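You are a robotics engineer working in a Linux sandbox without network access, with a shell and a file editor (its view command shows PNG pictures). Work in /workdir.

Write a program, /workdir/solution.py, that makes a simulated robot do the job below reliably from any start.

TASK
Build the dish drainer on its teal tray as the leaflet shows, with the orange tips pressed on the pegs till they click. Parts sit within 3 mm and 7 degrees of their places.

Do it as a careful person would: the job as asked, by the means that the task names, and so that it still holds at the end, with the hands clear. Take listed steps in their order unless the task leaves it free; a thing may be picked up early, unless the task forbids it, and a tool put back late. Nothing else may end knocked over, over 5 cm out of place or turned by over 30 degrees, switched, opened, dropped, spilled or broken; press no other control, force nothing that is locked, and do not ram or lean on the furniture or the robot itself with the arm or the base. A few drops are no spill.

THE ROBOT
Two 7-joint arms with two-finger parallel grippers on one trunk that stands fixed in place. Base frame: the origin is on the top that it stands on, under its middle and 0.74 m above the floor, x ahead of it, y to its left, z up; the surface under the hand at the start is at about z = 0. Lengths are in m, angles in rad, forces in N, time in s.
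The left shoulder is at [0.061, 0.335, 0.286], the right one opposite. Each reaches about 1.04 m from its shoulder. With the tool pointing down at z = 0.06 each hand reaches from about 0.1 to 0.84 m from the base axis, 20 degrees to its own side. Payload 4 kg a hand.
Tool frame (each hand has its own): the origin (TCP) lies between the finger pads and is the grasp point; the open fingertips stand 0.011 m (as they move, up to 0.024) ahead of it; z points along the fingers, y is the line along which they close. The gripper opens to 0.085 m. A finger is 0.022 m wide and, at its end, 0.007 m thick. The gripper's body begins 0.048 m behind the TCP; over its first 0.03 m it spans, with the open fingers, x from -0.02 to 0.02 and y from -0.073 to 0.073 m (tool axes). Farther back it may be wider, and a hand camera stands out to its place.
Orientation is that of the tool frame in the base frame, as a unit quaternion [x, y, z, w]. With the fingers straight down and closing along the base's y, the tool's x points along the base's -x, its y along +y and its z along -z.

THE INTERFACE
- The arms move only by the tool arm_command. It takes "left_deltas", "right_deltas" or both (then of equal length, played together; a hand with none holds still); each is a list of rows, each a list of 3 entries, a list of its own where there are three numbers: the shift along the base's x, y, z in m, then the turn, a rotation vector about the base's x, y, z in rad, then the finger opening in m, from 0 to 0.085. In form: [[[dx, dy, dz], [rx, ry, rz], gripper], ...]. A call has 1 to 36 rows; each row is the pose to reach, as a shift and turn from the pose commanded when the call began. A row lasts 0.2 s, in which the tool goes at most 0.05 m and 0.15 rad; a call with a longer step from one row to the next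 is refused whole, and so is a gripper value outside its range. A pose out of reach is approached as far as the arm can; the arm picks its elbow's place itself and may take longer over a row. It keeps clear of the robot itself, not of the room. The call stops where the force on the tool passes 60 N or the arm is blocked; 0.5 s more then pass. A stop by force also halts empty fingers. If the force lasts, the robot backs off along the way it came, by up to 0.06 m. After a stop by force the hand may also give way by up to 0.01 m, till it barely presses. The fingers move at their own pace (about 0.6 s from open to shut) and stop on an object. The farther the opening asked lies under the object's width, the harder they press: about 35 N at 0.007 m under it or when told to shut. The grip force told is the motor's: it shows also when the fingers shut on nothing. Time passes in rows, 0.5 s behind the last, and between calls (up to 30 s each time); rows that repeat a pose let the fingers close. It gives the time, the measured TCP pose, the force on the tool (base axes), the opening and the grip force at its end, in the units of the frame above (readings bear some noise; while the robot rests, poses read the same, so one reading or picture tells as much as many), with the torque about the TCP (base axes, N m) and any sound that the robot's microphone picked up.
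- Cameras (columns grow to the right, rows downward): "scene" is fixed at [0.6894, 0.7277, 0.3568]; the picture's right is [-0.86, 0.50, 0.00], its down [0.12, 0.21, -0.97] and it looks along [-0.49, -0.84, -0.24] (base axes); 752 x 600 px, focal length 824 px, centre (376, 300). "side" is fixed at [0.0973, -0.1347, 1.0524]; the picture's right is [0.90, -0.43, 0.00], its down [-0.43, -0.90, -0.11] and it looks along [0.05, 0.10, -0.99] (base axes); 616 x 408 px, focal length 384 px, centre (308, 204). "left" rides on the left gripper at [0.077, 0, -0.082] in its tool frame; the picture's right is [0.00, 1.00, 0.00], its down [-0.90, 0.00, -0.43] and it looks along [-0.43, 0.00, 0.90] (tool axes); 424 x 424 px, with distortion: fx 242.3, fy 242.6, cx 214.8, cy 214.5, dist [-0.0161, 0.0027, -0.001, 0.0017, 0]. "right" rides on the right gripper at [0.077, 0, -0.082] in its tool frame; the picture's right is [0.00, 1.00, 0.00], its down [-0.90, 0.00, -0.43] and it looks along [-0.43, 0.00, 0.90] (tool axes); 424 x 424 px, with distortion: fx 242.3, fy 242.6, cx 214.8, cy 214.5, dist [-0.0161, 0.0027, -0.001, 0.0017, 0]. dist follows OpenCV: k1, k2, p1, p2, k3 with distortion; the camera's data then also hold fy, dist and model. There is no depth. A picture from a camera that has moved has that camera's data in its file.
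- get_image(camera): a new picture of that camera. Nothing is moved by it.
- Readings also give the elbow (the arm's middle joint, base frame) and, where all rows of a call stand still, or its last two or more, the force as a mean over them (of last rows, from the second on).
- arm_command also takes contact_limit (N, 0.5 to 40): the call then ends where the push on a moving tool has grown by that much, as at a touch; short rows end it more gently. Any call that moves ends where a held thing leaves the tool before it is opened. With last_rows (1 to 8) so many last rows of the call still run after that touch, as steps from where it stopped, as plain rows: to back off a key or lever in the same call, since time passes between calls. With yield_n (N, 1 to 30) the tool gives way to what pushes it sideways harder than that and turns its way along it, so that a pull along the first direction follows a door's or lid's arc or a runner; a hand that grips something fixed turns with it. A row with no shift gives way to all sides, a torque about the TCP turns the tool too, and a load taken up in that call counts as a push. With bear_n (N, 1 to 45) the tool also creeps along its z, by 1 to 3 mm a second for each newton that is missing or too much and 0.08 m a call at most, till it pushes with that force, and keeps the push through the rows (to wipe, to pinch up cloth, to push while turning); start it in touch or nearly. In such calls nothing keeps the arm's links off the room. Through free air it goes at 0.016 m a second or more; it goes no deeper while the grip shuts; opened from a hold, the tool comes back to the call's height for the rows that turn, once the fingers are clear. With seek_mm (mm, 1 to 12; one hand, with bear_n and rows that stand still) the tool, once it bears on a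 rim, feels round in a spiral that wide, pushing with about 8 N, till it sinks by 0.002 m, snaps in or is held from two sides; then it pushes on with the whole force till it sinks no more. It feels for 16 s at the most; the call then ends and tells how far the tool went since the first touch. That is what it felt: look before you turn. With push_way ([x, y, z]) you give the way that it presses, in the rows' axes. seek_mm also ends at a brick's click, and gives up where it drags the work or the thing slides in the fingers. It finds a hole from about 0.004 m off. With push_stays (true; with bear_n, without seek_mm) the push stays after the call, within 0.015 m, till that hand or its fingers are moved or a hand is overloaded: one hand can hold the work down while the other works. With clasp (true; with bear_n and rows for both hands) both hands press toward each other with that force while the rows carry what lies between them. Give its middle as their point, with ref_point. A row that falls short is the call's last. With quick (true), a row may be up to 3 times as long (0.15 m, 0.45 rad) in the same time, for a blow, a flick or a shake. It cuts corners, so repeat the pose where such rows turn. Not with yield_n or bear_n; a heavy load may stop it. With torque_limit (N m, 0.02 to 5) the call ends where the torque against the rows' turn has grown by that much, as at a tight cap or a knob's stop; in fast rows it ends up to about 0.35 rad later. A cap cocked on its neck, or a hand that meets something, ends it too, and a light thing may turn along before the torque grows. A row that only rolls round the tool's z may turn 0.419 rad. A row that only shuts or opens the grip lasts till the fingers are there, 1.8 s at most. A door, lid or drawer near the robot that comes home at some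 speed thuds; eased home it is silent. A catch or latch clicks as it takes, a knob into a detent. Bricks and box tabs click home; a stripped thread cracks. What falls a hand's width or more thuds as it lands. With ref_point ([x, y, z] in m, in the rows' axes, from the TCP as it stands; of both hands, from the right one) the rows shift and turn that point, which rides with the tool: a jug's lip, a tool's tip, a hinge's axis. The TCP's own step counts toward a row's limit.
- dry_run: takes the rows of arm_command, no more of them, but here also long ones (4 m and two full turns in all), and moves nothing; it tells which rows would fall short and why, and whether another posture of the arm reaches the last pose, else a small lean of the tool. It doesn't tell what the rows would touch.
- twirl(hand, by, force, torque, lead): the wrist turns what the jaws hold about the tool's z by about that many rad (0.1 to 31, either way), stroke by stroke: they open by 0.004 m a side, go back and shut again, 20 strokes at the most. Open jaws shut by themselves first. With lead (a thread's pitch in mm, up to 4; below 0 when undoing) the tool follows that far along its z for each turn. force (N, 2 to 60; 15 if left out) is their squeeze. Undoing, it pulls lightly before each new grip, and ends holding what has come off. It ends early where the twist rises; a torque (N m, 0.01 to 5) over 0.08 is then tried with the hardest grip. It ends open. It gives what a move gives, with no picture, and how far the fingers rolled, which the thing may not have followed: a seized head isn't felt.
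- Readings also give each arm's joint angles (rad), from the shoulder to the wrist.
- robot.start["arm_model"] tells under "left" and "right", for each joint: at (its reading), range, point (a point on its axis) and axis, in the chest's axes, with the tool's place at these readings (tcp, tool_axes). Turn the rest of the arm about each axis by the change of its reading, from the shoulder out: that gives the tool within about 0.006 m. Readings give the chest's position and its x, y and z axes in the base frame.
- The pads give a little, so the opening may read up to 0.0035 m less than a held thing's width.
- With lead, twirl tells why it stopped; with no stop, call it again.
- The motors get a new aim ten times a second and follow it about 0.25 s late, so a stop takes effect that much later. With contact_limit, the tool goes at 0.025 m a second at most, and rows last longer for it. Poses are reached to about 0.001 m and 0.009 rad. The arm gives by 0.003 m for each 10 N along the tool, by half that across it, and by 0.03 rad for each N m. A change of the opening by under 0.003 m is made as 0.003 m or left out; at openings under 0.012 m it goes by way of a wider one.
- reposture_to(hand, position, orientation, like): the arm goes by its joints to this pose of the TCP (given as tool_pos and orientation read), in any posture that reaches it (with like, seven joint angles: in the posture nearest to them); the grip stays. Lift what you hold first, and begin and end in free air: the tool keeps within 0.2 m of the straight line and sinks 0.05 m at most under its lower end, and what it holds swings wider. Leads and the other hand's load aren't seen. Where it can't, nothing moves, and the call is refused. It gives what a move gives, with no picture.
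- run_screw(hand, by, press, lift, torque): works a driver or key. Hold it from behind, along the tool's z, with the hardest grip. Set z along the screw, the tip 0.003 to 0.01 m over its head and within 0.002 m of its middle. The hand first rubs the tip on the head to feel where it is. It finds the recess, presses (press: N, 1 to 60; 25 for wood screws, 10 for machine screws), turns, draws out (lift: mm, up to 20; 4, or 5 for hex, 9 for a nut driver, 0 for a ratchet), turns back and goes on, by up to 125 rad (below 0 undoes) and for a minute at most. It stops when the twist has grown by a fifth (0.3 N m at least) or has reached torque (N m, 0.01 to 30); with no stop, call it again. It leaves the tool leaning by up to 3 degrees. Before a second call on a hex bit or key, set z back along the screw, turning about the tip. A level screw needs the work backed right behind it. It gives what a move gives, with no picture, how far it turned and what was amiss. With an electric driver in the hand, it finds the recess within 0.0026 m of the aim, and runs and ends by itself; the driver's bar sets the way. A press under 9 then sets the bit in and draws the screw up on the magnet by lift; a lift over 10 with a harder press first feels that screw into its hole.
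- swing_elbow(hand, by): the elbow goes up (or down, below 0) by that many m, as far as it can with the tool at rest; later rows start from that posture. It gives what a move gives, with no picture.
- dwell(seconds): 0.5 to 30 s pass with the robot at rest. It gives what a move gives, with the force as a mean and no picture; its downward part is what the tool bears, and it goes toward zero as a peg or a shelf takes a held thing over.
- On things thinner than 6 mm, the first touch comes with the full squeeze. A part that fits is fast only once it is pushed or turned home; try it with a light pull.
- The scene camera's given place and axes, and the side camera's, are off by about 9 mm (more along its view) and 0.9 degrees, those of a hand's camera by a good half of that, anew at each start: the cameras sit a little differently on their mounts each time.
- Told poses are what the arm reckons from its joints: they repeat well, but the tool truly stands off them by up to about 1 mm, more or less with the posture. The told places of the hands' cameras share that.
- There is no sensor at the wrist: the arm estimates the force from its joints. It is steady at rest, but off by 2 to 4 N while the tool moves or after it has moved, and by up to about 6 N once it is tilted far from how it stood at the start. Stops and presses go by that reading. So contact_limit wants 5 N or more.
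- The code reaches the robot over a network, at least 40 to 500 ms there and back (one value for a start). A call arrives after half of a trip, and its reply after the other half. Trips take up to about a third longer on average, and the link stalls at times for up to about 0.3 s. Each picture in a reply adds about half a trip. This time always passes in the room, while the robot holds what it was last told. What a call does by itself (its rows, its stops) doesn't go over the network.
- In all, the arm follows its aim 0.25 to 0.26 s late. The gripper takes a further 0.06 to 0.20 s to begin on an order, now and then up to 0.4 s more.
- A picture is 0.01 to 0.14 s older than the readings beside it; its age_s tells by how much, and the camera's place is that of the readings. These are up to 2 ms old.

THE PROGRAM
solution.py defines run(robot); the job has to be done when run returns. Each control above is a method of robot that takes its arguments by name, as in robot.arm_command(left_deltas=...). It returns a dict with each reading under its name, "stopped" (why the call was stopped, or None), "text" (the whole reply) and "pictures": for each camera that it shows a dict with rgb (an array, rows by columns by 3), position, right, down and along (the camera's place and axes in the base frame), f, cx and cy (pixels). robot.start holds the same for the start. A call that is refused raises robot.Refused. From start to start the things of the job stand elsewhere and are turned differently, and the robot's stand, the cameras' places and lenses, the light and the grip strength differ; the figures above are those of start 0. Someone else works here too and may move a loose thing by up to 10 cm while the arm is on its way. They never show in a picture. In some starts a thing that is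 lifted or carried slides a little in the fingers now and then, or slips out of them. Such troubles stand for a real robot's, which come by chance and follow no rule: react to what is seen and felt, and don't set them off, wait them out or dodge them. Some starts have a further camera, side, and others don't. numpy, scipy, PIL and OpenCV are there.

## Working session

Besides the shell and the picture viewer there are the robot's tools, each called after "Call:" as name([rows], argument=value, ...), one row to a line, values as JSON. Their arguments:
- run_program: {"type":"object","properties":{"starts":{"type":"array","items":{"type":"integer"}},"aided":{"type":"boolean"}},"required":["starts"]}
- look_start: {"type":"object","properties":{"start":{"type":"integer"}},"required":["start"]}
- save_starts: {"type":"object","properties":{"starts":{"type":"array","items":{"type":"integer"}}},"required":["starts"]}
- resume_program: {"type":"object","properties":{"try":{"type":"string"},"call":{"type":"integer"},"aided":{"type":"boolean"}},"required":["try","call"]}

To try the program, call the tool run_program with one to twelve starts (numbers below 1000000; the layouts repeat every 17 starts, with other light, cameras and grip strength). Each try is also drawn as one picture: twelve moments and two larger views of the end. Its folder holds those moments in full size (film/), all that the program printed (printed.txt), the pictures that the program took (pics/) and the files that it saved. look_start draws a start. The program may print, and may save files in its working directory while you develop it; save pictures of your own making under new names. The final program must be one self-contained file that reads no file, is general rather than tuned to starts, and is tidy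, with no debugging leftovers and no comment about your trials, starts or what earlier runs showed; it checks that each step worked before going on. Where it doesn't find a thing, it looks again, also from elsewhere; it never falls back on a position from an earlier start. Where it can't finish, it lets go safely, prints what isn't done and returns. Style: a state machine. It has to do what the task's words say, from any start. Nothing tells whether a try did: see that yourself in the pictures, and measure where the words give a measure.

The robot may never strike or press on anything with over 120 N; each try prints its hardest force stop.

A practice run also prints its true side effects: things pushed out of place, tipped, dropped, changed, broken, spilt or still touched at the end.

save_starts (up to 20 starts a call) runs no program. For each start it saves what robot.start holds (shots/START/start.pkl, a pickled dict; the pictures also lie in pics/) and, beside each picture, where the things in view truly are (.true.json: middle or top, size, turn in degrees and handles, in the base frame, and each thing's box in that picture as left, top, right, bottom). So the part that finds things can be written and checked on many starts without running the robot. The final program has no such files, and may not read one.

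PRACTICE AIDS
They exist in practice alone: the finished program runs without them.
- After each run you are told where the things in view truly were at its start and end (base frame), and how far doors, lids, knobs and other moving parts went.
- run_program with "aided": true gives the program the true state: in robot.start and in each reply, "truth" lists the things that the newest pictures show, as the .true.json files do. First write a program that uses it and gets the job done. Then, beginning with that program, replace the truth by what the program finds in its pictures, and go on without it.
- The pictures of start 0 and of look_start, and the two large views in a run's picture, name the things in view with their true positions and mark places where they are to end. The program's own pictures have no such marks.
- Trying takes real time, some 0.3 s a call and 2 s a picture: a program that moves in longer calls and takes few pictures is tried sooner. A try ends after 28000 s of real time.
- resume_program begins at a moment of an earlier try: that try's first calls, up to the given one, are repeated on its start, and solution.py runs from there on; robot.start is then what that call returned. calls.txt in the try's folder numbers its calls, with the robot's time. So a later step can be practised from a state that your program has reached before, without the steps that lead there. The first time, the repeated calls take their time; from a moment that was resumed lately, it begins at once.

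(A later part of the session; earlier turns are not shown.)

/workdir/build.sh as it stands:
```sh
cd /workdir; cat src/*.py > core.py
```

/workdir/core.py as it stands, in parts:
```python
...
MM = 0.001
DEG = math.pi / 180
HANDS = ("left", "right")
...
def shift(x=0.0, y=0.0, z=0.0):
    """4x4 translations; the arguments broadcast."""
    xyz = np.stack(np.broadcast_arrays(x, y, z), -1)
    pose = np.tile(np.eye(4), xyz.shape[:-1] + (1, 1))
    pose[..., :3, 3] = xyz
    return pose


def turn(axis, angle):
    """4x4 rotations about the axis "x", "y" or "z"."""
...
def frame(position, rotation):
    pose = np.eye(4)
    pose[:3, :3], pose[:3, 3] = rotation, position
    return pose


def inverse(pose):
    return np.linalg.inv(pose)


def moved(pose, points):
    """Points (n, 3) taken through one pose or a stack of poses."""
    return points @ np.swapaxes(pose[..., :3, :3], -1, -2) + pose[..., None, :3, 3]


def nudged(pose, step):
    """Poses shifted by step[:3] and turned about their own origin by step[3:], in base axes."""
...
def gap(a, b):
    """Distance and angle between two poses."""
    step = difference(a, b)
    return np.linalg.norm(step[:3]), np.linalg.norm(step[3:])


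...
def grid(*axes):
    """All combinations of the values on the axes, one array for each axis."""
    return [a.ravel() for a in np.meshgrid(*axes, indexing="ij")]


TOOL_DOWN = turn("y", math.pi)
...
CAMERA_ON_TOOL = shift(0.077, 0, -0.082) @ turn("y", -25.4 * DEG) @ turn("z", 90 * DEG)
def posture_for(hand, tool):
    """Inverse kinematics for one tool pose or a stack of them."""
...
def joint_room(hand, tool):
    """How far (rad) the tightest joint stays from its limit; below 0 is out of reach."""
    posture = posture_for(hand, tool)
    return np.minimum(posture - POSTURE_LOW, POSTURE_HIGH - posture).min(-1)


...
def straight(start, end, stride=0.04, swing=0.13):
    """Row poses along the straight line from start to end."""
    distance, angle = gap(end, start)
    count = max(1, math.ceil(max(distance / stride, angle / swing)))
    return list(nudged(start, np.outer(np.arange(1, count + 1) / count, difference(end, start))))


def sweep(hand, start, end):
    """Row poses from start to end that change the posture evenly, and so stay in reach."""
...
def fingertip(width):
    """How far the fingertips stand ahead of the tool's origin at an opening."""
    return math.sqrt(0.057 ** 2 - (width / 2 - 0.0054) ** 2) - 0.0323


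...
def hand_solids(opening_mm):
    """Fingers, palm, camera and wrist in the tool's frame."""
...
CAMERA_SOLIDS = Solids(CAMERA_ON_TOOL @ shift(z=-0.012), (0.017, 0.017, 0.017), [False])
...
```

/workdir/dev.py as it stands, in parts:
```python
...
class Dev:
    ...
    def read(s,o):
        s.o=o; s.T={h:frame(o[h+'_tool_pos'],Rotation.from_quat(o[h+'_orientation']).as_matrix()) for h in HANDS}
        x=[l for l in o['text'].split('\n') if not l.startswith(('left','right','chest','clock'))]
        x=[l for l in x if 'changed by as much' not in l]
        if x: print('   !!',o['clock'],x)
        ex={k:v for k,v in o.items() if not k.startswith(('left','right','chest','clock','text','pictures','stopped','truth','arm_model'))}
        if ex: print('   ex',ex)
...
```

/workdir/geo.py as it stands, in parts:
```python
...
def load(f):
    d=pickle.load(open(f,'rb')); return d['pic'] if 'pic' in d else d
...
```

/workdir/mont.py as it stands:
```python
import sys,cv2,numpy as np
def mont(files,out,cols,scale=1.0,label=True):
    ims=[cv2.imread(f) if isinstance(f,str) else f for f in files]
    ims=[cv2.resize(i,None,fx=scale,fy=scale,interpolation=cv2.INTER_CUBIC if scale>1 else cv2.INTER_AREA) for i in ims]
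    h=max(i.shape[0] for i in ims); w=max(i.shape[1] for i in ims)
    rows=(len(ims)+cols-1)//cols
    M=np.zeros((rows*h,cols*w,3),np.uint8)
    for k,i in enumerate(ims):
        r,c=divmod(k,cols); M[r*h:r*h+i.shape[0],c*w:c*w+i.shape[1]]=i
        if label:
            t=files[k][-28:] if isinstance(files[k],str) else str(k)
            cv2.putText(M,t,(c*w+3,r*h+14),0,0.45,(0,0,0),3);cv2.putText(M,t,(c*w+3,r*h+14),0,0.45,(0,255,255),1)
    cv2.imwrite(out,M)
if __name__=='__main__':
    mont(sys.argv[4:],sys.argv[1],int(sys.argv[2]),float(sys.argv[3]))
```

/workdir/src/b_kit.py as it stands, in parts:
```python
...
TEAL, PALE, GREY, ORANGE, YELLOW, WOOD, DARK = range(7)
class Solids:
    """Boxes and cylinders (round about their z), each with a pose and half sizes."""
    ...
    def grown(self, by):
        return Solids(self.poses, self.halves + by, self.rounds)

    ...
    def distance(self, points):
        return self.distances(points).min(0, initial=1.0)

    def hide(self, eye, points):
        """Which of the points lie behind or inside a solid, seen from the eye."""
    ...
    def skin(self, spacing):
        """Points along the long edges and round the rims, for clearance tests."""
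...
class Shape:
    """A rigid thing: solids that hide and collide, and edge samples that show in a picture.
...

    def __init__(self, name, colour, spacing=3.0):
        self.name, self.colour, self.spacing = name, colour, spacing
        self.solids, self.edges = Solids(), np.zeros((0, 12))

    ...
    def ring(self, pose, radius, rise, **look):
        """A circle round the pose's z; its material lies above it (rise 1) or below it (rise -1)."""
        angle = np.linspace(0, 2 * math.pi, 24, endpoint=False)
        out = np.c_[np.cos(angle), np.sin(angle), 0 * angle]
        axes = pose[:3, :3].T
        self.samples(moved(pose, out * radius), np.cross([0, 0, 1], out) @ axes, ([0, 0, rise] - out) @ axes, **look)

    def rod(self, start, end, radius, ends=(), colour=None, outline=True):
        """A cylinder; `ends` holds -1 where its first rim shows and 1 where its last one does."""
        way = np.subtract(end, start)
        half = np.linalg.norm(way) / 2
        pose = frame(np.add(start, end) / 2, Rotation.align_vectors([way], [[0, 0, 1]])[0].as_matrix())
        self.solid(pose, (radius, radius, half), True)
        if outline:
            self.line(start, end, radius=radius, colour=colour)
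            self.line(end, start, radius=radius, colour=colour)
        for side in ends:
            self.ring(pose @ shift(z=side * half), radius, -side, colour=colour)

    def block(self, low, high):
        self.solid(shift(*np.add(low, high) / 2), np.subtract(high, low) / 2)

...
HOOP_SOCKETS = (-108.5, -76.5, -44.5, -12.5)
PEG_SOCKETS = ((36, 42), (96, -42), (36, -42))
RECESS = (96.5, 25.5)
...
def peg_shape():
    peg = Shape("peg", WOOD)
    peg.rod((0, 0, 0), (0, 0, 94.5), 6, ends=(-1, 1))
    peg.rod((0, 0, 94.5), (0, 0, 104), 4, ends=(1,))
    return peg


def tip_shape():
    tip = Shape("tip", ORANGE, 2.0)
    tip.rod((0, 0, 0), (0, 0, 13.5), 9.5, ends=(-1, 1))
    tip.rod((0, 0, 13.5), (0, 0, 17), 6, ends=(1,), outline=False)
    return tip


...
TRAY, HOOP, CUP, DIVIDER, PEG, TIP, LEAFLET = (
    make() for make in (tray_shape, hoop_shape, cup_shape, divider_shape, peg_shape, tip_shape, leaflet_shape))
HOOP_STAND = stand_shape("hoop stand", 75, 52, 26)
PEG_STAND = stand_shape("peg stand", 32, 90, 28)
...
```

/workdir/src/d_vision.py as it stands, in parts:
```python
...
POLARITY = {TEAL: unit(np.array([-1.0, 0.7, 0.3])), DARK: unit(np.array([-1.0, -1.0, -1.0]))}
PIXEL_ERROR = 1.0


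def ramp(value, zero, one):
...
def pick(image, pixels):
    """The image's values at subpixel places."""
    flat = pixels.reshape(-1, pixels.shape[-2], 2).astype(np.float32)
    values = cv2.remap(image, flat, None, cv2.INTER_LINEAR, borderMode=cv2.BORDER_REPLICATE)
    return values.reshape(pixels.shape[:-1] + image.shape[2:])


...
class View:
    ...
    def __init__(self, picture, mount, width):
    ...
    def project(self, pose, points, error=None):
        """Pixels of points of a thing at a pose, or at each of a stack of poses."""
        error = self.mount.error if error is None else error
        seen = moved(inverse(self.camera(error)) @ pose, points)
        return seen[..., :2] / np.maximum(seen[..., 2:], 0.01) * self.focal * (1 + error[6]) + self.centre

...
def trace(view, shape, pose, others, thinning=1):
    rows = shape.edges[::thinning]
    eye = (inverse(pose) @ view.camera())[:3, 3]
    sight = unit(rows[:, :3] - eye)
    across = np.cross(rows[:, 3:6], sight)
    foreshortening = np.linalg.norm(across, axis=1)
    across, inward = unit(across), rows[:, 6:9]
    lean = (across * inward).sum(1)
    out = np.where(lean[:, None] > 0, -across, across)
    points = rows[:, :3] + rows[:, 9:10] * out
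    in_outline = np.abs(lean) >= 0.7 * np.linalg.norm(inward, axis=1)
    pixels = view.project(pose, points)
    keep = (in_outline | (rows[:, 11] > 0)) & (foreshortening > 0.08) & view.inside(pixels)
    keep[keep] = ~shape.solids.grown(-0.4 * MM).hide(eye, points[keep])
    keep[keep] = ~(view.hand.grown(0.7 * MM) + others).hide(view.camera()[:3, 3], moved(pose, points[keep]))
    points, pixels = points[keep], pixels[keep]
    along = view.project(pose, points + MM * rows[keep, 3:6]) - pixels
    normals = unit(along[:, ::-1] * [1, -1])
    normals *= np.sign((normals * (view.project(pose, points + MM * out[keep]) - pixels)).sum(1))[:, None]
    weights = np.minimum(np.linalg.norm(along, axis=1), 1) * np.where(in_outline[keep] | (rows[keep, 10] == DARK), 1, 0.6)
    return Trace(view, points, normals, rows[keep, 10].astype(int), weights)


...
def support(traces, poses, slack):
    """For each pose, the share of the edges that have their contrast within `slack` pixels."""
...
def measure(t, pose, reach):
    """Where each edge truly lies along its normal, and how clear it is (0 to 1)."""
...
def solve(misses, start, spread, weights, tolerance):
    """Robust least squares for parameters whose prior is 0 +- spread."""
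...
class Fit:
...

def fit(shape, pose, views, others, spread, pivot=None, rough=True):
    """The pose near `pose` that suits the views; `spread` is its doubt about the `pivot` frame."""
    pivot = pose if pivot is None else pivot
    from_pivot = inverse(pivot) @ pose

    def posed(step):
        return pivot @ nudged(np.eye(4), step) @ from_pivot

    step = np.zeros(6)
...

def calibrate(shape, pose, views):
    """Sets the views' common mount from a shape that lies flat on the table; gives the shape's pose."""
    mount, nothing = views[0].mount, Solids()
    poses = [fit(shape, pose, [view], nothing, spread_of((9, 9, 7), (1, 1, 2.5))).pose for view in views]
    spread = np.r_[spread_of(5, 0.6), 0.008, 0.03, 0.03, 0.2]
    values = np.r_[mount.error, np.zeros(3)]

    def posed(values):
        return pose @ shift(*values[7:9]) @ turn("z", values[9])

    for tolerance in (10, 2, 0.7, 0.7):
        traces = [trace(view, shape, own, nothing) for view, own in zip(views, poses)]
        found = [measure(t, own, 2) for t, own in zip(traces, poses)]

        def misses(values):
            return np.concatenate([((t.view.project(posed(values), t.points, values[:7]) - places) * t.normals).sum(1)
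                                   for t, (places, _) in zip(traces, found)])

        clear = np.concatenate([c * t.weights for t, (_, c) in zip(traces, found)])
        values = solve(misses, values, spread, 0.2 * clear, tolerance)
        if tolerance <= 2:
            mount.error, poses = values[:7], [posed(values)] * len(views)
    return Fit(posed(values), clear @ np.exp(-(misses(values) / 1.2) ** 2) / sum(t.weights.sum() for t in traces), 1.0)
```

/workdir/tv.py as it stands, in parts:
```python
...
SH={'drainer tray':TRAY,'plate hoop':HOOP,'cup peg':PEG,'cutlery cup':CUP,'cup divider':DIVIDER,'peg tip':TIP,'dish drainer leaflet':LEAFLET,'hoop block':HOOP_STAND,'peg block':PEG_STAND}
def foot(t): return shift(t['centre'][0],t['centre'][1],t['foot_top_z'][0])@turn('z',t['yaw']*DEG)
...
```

View /workdir/v/m1.png

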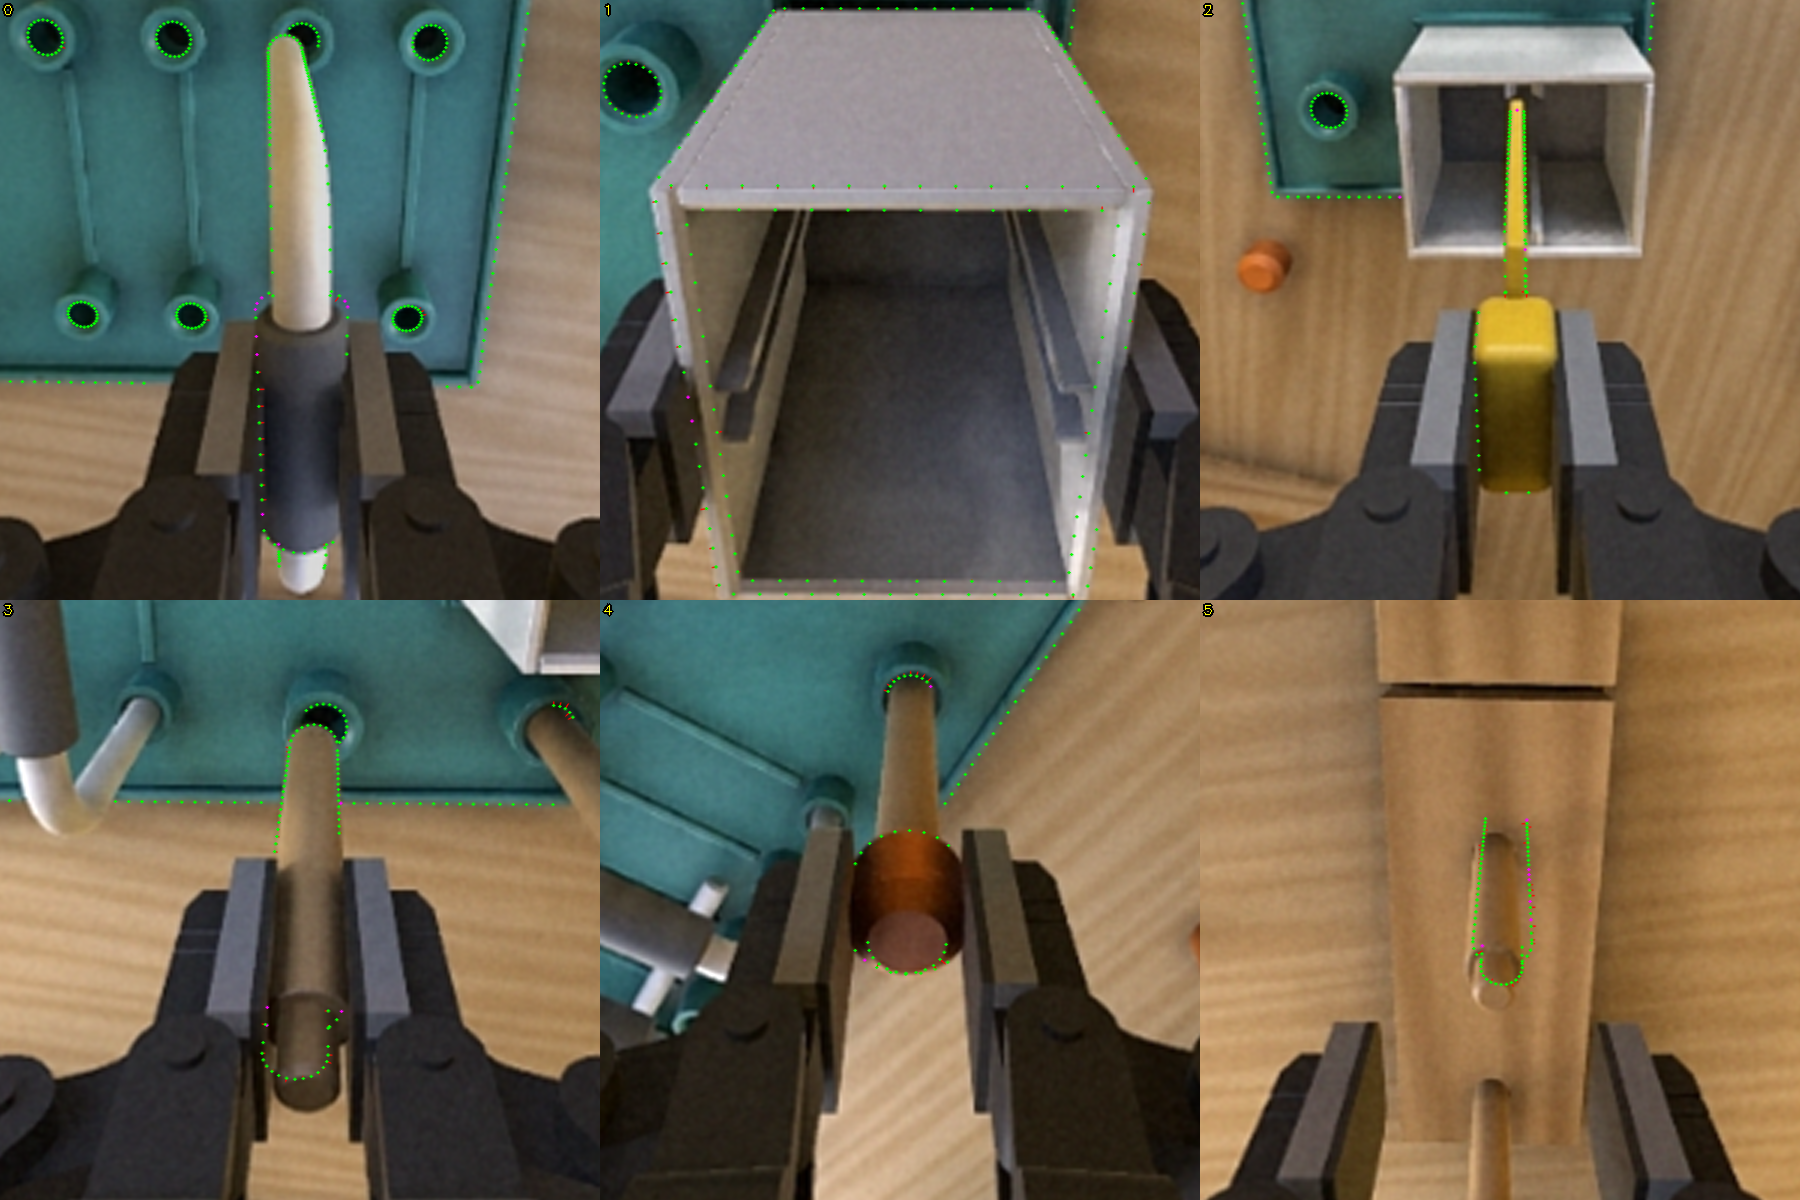

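```bash
cd /workdir; python3 - <<'EOF'
s=open('src/b_kit.py').read()
s=s.replace("""    def rod(self, start, end, radius, ends=(), colour=None, outline=True):""","""    def rod(self, start, end, radius, ends=(), colour=None, outline=True, inner=False):""")
s=s.replace("self.ring(pose @ shift(z=side * half), radius, -side, colour=colour)","self.ring(pose @ shift(z=side * half), radius, -side, colour=colour, inner=inner and side > 0)")
s=s.replace("""    peg.rod((0, 0, 0), (0, 0, 94.5), 6, ends=(-1, 1))
    peg.rod((0, 0, 94.5), (0, 0, 104), 4, ends=(1,))""","""    peg.rod((0, 0, 0), (0, 0, 94.5), 6, ends=(-1, 1), inner=True)
    peg.rod((0, 0, 94.5), (0, 0, 104), 4, ends=(1,), inner=True)""")
s=s.replace("tip.rod((0, 0, 13.5), (0, 0, 17), 6, ends=(1,), outline=False)","tip.rod((0, 0, 13.5), (0, 0, 17), 6, ends=(1,), outline=False, inner=True)")
s=s.replace('''    def __init__(self, name, colour, spacing=3.0):
        self.name, self.colour, self.spacing = name, colour, spacing
''','''    def __init__(self, name, colour, spacing=3.0):
        self.name, self.colour, self.spacing = name, colour, spacing
''')
open('src/b_kit.py','w').write(s)

s=open('src/d_vision.py').read()
s=s.replace("""    keep[keep] = ~(view.hand.grown(0.7 * MM) + others).hide(view.camera()[:3, 3], moved(pose, points[keep]))
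""","""    in_hand = view.hand.distance(moved(pose, rows[::8, :3])).min() < 8 * MM
    blockers = view.hand.grown(-MM if in_hand else MM) + others
    keep[keep] = ~blockers.hide(view.camera()[:3, 3], moved(pose, points[keep]))
""")
a=s.index("def fit(shape"); b=s.index("def calibrate")
s=s[:a]+'''def fit(shape, pose, views, others, spread, pivot=None):
    """The pose near `pose` that suits the views; `spread` is its doubt about the `pivot` frame."""
    pivot = pose if pivot is None else pivot
    from_pivot = inverse(pivot) @ pose
    others = others.near(pose[:3, 3], 0.35)
    random = np.random.default_rng(0)

    def posed(step):
        return pivot @ nudged(np.eye(4), step) @ from_pivot

    def roughed(step, rounds):
        for scale, slack in rounds:
            steps = step + np.r_[np.zeros((1, 6)), random.normal(size=(400, 6))] * scale * spread
            traces = [trace(view, shape, posed(step), others, 2) for view in views]
            step = steps[np.argmax(support(traces, posed(steps), slack) - 0.004 * ((steps / spread) ** 2).sum(1))]
        return step

    def refined(step):
        for reach in (3, 2, 2):
            traces = [t for t in (trace(view, shape, posed(step), others) for view in views) if len(t.points)]
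            if not traces:
                return 0.0, Fit(pose, 0.0, 0.0)
            found = [measure(t, posed(step), reach) for t in traces]
            clear = np.concatenate([c * t.weights for t, (_, c) in zip(traces, found)])

            def misses(values):
                at = posed(values)
                return np.concatenate([((t.view.project(at, t.points) - places) * t.normals).sum(1)
                                       for t, (places, _) in zip(traces, found)])

            step = solve(misses, step, spread, clear, reach / 3)
        shown = sum(t.weights.sum() for t in traces)
        quality = clear @ np.exp(-(misses(step) / 1.2) ** 2) / (shown + 5)
        return quality - 0.004 * ((step / spread) ** 2).sum(), Fit(posed(step), quality, shown)

    schedules = ([], [(0.6, 2.2), (0.25, 1.6)], [(1.2, 3.0), (0.5, 2.2), (0.2, 1.6)], [(1.6, 3.0), (0.6, 2.2), (0.2, 1.6)])
    return max((refined(roughed(np.zeros(6), rounds)) for rounds in schedules), key=lambda pair: pair[0])[1]


def patches(views, others, colour, height, size, count):
    """Places on a level plane where the views agree on a patch of a colour, about `size` across."""
    cell = 4 * MM
    xs, ys = np.arange(*WORKSPACE[0], cell), np.arange(*WORKSPACE[1], cell)
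    points = np.c_[(*grid(xs, ys), np.full(len(xs) * len(ys), height))]
    total, seen = np.zeros(len(points)), np.full(len(points), 0.3)
    for view in views:
        pixels = view.project(np.eye(4), points)
        inside = view.inside(pixels)
        value = pick(view.colours[colour], pixels.reshape(len(xs), len(ys), 2)).ravel() * inside
        hidden = np.zeros(len(points), bool)
        for batch in np.array_split(np.flatnonzero(value > 0.1), 8):
            hidden[batch] = (view.hand.grown(2 * MM) + others).hide(view.camera()[:3, 3], points[batch])
        total, seen = total + value * ~hidden, seen + inside * ~hidden
    level = (total / seen).reshape(len(xs), len(ys))
    level = cv2.GaussianBlur(level, (0, 0), size / cell / 4) - 0.7 * cv2.GaussianBlur(level, (0, 0), size / cell)
    peaks = np.flatnonzero((level >= cv2.dilate(level, np.ones((5, 5)))) & (level > 0.04))
    return points[peaks[np.argsort(-level.ravel()[peaks])][:count]]


def search(shape, guesses, radius, views, others, spread, keep=4):
    """Fits of a shape that stands as in one of the guessed poses, shifted by up to `radius`; best first."""
    stride = max(3 * MM, radius / 14)
    offsets = np.arange(-radius, radius + MM, stride)
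    shifts, thinning, ranked = shift(*grid(offsets, offsets)), 1 + len(shape.edges) // 250, []
    middle = shape.edges[None, :, :3].mean(1)
    for guess in guesses:
        near = others.near(guess[:3, 3], 0.25)
        facing = [view for view in views if view.inside(view.project(guess, middle), -40)[0]]
        facing.sort(key=lambda view: np.linalg.norm(view.told[:3, 3] - guess[:3, 3]))
        traces = [trace(view, shape, guess, near, thinning) for view in facing[:3]]
        merit = support(traces, shifts @ guess, 1.5 + stride / (3 * MM))
        ranked.append((merit.max(), shifts[np.argmax(merit)] @ guess, facing[:4]))
    tried, fits = [], []
    for _, pose, facing in sorted(ranked, key=lambda entry: -entry[0]):
        if len(tried) < keep and all(gap(pose, other)[0] > 8 * MM or gap(pose, other)[1] > 0.3 for other in tried):
            tried.append(pose)
            fits.append(fit(shape, pose, facing, others, spread, frame(moved(pose, middle)[0], np.eye(3))))
    return sorted(fits, key=lambda found: -found.quality)


'''+s[b:]
s=s.replace("PIXEL_ERROR = 1.0\n","PIXEL_ERROR = 1.0\nWORKSPACE = ((-0.1, 0.8), (-0.66, 0.66))\n")
open('src/d_vision.py','w').write(s)
EOF
cat > src/e_plan.py <<'EOF'


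# ---------------------------------------------------------------- things, and what the leaflet asks for

@dataclass(frozen=True)
class Grip:
    """A way to pinch a part (mm, degrees): the point, the yaws of the jaws and the width there."""
    point: tuple
    yaws: tuple
    width: float
    bites: tuple  # how far the fingertips may reach past the point, best first
    cost: float = 0.0


@dataclass(frozen=True)
class Kind:
    """How a shape is looked for and handled."""
    mark: tuple  # a point (mm) of the shape, its colour and the size of that patch
    turns: int  # in so many equal turns about its z it looks the same
    grips: tuple = ()
    falls: tuple = ()  # how else it may come to lie, as (axis, degrees)


ALL_ROUND = tuple(range(0, 360, 15))
ON_ITS_SIDE = (("y", 90), ("y", -90))
KINDS = {
    TRAY: Kind(((0, 0, 18), TEAL, 200), 1),
    HOOP_STAND: Kind(((20, 0, 92), GREY, 25), 2),
    PEG_STAND: Kind(((0, 66, 92), YELLOW, 25), 1),
    HOOP: Kind(((0, 0, 84.5), GREY, 25), 2, falls=ON_ITS_SIDE[:1], grips=(
        Grip((0, 0, 84.5), (90, 270), 13, (12, 8)),
        Grip((0, 40, 58), (0, 180), 8, (6, 0, -4, -7), 3), Grip((0, -40, 58), (0, 180), 8, (6, 0, -4, -7), 3))),
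    CUP: Kind(((0, 0, 60), GREY, 60), 2, falls=(("y", 90), ("x", 90), ("x", 180)), grips=(
        Grip((0, 0, 62), (90, 270), 54, (12,)), Grip((0, 0, 62), (0, 180), 68, (12,), 0.3))),
    DIVIDER: Kind(((0, 0, 85), YELLOW, 25), 2, falls=(("x", 90),), grips=(
        Grip((0, 0, 86), (0, 180), 12, (7,)), Grip((0, 0, 86), (90, 270), 28, (3, -1, -4), 3))),
    PEG: Kind(((0, 0, 52), WOOD, 20), 24, falls=ON_ITS_SIDE[:1], grips=(
        Grip((0, 0, 82), ALL_ROUND, 12, (12, 6, 0, -4)),)),
    TIP: Kind(((0, 0, 9), ORANGE, 19), 24, falls=(("y", 90), ("y", 180)), grips=(
        Grip((0, 0, 8), ALL_ROUND, 19, (5.5, 4, 2.5, 1, -0.5, -2)),)),
}


@dataclass(eq=False)
class Body:
    """A thing on the table. It moves with its host; without a pose it is missing."""
    shape: Shape
    pose: np.ndarray = None
    host: "Body" = None
    last_seen: np.ndarray = None


@dataclass(eq=False)
class Slot:
    """Where a part belongs: its seat on the part in another slot, and how deep it goes in."""
    name: str
    shape: Shape
    base: "Slot" = None
    seat: np.ndarray = None
    depth: float = 0.0
    part: Body = None
    attempts: int = 0


def leaflet_slots():
    """The leaflet's steps in their order, the tray first."""
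    tray = Slot("tray", TRAY)
    hoops = [Slot(f"hoop {i + 1}", HOOP, tray, shift(x * MM, 0, 14 * MM), 16 * MM) for i, x in enumerate(HOOP_SOCKETS)]
    cup = Slot("cutlery cup", CUP, tray, shift(RECESS[0] * MM, RECESS[1] * MM, 14 * MM), 12 * MM)
    divider = Slot("divider", DIVIDER, cup, shift(z=4 * MM), 74 * MM)
    pegs = [Slot(f"peg {i + 1}", PEG, tray, shift(x * MM, y * MM, 14 * MM), 20 * MM) for i, (x, y) in enumerate(PEG_SOCKETS)]
    tips = [Slot(f"tip {i + 1}", TIP, peg, shift(z=94.5 * MM), 10.5 * MM) for i, peg in enumerate(pegs)]
    return [tray, *hoops, cup, divider, *pegs, *tips]


def fixed_solids():
    """The robot's own camera post and the feet of its arms."""
    robot = Shape("robot", DARK)
    robot.rod((0, 0, 0), (0, 0, 90), 48)
    robot.block((-80, -28, 70), (72, 28, 125))
    robot.rod((0, 0, 100), (-150, 0, 800), 25)
    for side in (-1, 1):
        robot.rod((60, side * 330, 0), (60, side * 330, 350), 55)
    return robot.solids


ROBOT_SOLIDS = fixed_solids()


# ---------------------------------------------------------------- planning

CRUISE = 0.14  # what travels stays over this height, above every part
FINGER_PLAY = 14 * MM  # the jaws open this much wider than a part
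LEANS = np.radians([0, 8, 16, 23, 30, 37, 45, 53, 60, -10, -20, -30, -40, -50, -60])


@functools.lru_cache(maxsize=None)
def hand_skin(opening_mm):
    return (hand_solids(opening_mm) + CAMERA_SOLIDS).skin(7 * MM)


def clearance(points, poses, obstacles):
    """The least distance from the obstacles of points that ride through the poses."""
    least = 1.0
    for pose in poses:
        world = moved(pose, points)
        low = world[world[:, 2] < 0.13]
        near = obstacles.near(pose[:3, 3], 0.3)
        tall = near.poses[:, 2, 3] + near.halves.max(1) > 0.125
        least = min(least, Solids(near.poses[tall], near.halves[tall], near.rounds[tall]).distance(world).min(),
                    near.near(pose[:3, 3], 0.16).distance(low).min(initial=1.0))
    return least


def lifted(pose, points, level=CRUISE):
    """The pose raised till the points that ride on it are all over a level."""
    return shift(z=max(0.0, level - moved(pose, points)[:, 2].min())) @ pose


def route(hand, start, goal, points, obstacles):
    """Row poses up, across and down that keep the riding points clear, or None."""
    for level in np.arange(CRUISE, 0.45, 0.04):
        up, over = lifted(start, points, level), lifted(goal, points, level)
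        across = sweep(hand, up, over)
        floor = min(0.025, clearance(points, [up], obstacles), clearance(points, [over], obstacles)) - MM
        if (clearance(points, across, obstacles) > floor
                and moved(np.array(across or [up]), points)[..., 2].min() > CRUISE - 0.008):
            legs = [straight(start, up), across, straight(over, goal)]
            return [pose for leg in legs if leg and gap(leg[0], leg[-1])[0] + len(leg) > 0 for pose in leg + leg[-1:]]
    return None


def reach_cost(hand, tools):
    """How awkward the tool poses are for an arm; infinite where it can't take them."""
    room = joint_room(hand, tools)
    beyond = np.maximum(tools[..., 1, 3] * (-1 if hand == "left" else 1) - 0.1, 0)
    return np.where(room < 0, np.inf, 6 * np.maximum(0.14 - room, 0) + 10 * beyond)


def room_cost(tool, opening, width, obstacles):
    """How tight it is for the hand to come straight down to a pose and work its jaws there."""
    wide, shut = hand_skin(round(opening / MM)), hand_skin(round(width / MM))
    if moved(tool, shut)[:, 2].min() < 2 * MM:
        return np.inf
    gap_left = clearance(wide, shift(z=np.array([0, 0.015, 0.04, 0.09])) @ tool, obstacles)
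    return np.inf if gap_left < 1.5 * MM else 2.5 * max(1 - gap_left / 0.012, 0) ** 2 + max(1 - gap_left / 0.03, 0) / 3


@dataclass
class Plan:
    """One part's way: the tool's pose on the part, and the turn that the part gets in its seat."""
    hand: str
    part: Body
    grasp: np.ndarray
    spin: np.ndarray
    width: float
    cost: float

    @property
    def opening(self):
        return min(self.width + FINGER_PLAY, 0.085)


def grasps_of(shape):
    """Every tool pose on a shape, with its width and its cost."""
    for grip in KINDS[shape].grips:
        yaw, lean, bite = grid(np.radians(grip.yaws), LEANS, np.array(grip.bites) * MM)
        poses = (shift(*np.multiply(grip.point, MM)) @ turn("z", yaw) @ turn("y", -lean) @ TOOL_DOWN
                 @ shift(z=bite - fingertip(grip.width * MM)))
        costs = grip.cost + np.abs(lean) * np.where(lean < 0, 6, 1.6) + (bite.max() - bite) * 80
        yield from zip(poses, np.full(len(poses), grip.width * MM), costs)


def plans_for(part, seat, obstacles, hand_costs, held=None):
    """Ways to bring a part to a seat, best first. With `held` (grasp, width) it is in the hand already."""
    grasps, widths, costs = map(np.array, zip(*([(*held, 0.0)] if held else grasps_of(part.shape))))
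    spins = turn("z", np.linspace(0, 2 * math.pi, KINDS[part.shape].turns, endpoint=False))
    picks, puts = part.pose @ grasps, (seat @ spins)[None] @ grasps[:, None]
    options = []
    for hand, hand_cost in hand_costs.items():
        taking = 0 if held else reach_cost(hand, picks) + reach_cost(hand, shift(z=0.12) @ picks) / 2
        taking += 0 if held else np.where(np.abs(picks[:, 2, 1]) > 0.35, np.inf, 3 * np.abs(picks[:, 2, 1]))
        travel = np.abs(posture_for(hand, puts) - posture_for(hand, picks)[:, None]).sum(-1)
        total = ((hand_cost + costs + taking)[:, None] + 0.06 * travel
                 + reach_cost(hand, puts) + reach_cost(hand, shift(z=0.12) @ puts) / 2)
        options += [(total[g, s], hand, g, s) for g, s in zip(*np.nonzero(np.isfinite(total)))]
    known = {}

    def room(tool, width):
        key = (np.round(tool, 4) + 0.0).tobytes()
        if key not in known:
            known[key] = room_cost(tool, min(width + FINGER_PLAY, 0.085), width, obstacles)
        return known[key]

    waiting = []
    for cost, hand, g, s in sorted(options, key=lambda option: option[0]):
        while waiting and waiting[0].cost <= cost:
            yield waiting.pop(0)
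        cost += 0 if held else room(picks[g], widths[g])
        if np.isfinite(cost) and np.isfinite(room(puts[g, s], widths[g])):
            waiting.append(Plan(hand, part, grasps[g], spins[s], widths[g], cost + room(puts[g, s], widths[g])))
            waiting.sort(key=lambda plan: plan.cost)
    yield from waiting


def looking_at(target, distance, yaw, slant):
    """Tool poses whose camera sees a point from a distance, `slant` off the vertical, above the fingers."""
    camera = (shift(*target) @ turn("z", yaw) @ turn("y", -slant) @ shift(z=distance) @ turn("y", -0.15)
              @ TOOL_DOWN @ turn("z", 90 * DEG))
    return camera @ inverse(CAMERA_ON_TOOL)


def parking(hand):
    side = 1 if hand == "left" else -1
    return shift(0.27, side * 0.56, 0.32) @ turn("z", -side * 100 * DEG) @ TOOL_DOWN
EOF
bash build.sh; cat > t3.py <<'EOF'
from tv import *
import json,sys
def layout(s):
    T={}
    for f in glob.glob(f'shots/{s}/pics/*.true.json'):
        for t in json.load(open(f))['things']:
            if t['name'] in SH: T[(t['name'],tuple(t['centre']))]=t
    B=[Body(SH[t['name']],foot(t)) for t in T.values()]
    by=lambda sh:[b for b in B if b.shape is sh]
    if not by(HOOP_STAND): P=by(HOOP)[0].pose.copy(); P[:3,3]=np.mean([b.pose[:3,3] for b in by(HOOP)],0); P[2,3]=0; B.append(Body(HOOP_STAND,P))
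    if not by(PEG_STAND): B.append(Body(PEG_STAND,by(DIVIDER)[0].pose@shift(0,-.066,-.008)))
    return B
if __name__=='__main__':
  for s in map(int,sys.argv[1:]):
    B=layout(s); S=leaflet_slots(); S[0].part=[b for b in B if b.shape is TRAY][0]; last=None; out=[]; t0=time.time()
    for slot in S[1:]:
        seat=slot.base.part.pose@slot.seat; best=None
        for part in [b for b in B if b.shape is slot.shape and all(x.part is not b for x in S)]:
            obs=sum((b.shape.solids.at(b.pose) for b in B if b is not part),ROBOT_SOLIDS)
            p=next(plans_for(part,seat,obs,{h:0.4*(h!=last) for h in HANDS}),None)
            if p and (best is None or p.cost<best.cost): best=p
        if best is None: out.append(slot.name+' NONE'); break
        out.append(f"{slot.shape.name[0]}{best.hand[0].upper()}{math.degrees(math.asin(-best.grasp[2,0])):.0f}/{best.cost:.1f}")
        best.part.pose=seat@best.spin; slot.part=best.part; last=best.hand
    print(s,' '.join(out),round(time.time()-t0,1),flush=True)
EOF
python3 t3.py 0 1 2 3 4 5 6 7 8 9 10 11 12 13 14 15 16
```

```text
0 hL8/1.3 hL8/2.7 hL8/3.0 hL16/2.9 cR0/0.5 dR0/0.5 pR8/0.6 pR16/0.8 pR30/1.1 tR8/0.6 tR8/0.8 tR16/1.3 7.4
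1 hL16/1.4 hL8/2.9 hL16/3.1 hL16/2.9 cL0/1.5 dR8/1.2 pR16/0.7 pR23/1.0 pR30/1.1 tR8/0.6 tL8/1.2 tL23/1.3 8.0
2 hL8/1.1 hL8/2.1 hL8/2.1 hL8/1.9 cL0/0.3 dR0/1.1 pR16/0.8 pR23/0.9 pR23/1.0 tR8/0.6 tL0/1.2 tL30/1.8 7.3
3 hL0/0.8 hL0/1.8 hL0/1.9 hL0/1.8 cL0/0.1 dR0/1.2 pR16/0.8 pR23/0.9 pR37/1.3 tR0/0.6 tR0/0.6 tL0/0.7 8.9
4 hL0/1.5 hL0/2.0 hL8/2.2 hL8/2.0 cL16/0.5 dR0/0.9 pR8/0.5 pR16/0.8 pR23/0.9 tR8/0.6 tR30/1.8 tR0/1.9 5.9
5 hL0/0.9 hL0/1.8 hL0/1.9 hL0/1.7 cL0/0.3 dR8/1.3 pR16/0.8 pR23/1.0 pR30/1.1 tR0/0.6 tR8/0.8 tL30/2.5 11.8
6 hL16/1.5 hL8/2.2 hL8/2.2 hL8/2.0 cR30/1.8 dR0/0.4 pR0/0.3 pR0/0.3 pR8/0.4 tR0/0.3 tR0/0.4 tR8/0.9 5.6
7 hL8/1.2 hL8/2.1 hL8/2.2 hL8/1.9 cL0/1.8 dR0/1.2 pR16/0.7 pR23/0.9 pR30/1.3 tR0/0.3 tR37/2.2 tL37/2.6 7.0
8 hL23/1.7 hL16/3.0 hL16/3.5 hL23/3.6 cL0/0.1 dR16/1.4 pR23/1.3 pR30/1.2 pR30/1.3 tL0/0.7 tL8/0.7 tR16/1.9 10.5
9 hL30/2.0 hL23/4.0 hL23/4.2 hL23/3.8 cR0/0.7 dR0/0.5 pR8/0.5 pR16/0.7 pR23/0.9 tR0/0.5 tR23/1.5 tL16/1.4 11.4
10 hL16/1.4 hL8/2.8 hL8/2.9 hL16/2.6 cR16/1.0 dR0/0.9 pR16/0.7 pR23/0.9 pR37/1.3 tR8/0.8 tL8/1.3 tL0/1.0 8.1
11 hL0/0.9 hL0/1.9 hL0/1.9 hL0/1.7 cL0/1.7 dR0/1.4 pR0/0.2 pR0/0.3 pR0/0.1 tR0/0.3 tR0/0.3 tR16/1.1 5.0
12 hL8/1.1 hL8/2.1 hL8/2.4 hL8/2.2 cR0/0.6 dR0/0.5 pR8/0.5 pR16/0.7 pR23/0.9 tR0/0.3 tR0/0.4 tR16/1.1 5.1
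13 hL30/2.0 hL23/4.2 hL23/4.2 hL23/3.8 cL8/0.3 dR0/0.9 pR0/0.3 pR0/1.2 pR8/1.4 tR0/0.3 tL16/1.4 tR30/2.8 4.4
14 hL0/1.0 hL8/2.2 hL8/2.2 hL8/1.9 cR30/2.5 dR0/1.2 pR16/0.9 pR30/1.2 pR37/1.5 tR8/0.7 tR8/0.9 tR30/1.8 5.7
15 hL0/0.9 hL0/1.9 hL0/1.9 hL0/1.7 cR0/0.8 dR0/0.8 pR0/0.3 pR0/0.7 pR0/0.2 tR0/0.3 tL8/1.2 tR8/1.3 7.1
16 hL0/1.2 hL8/2.2 hL8/2.2 hL8/1.9 cL8/0.5 dR0/2.4 pR0/1.1 pR0/1.3 pR8/0.7 tL8/1.1 tL0/0.5 tL0/1.0 5.0
```

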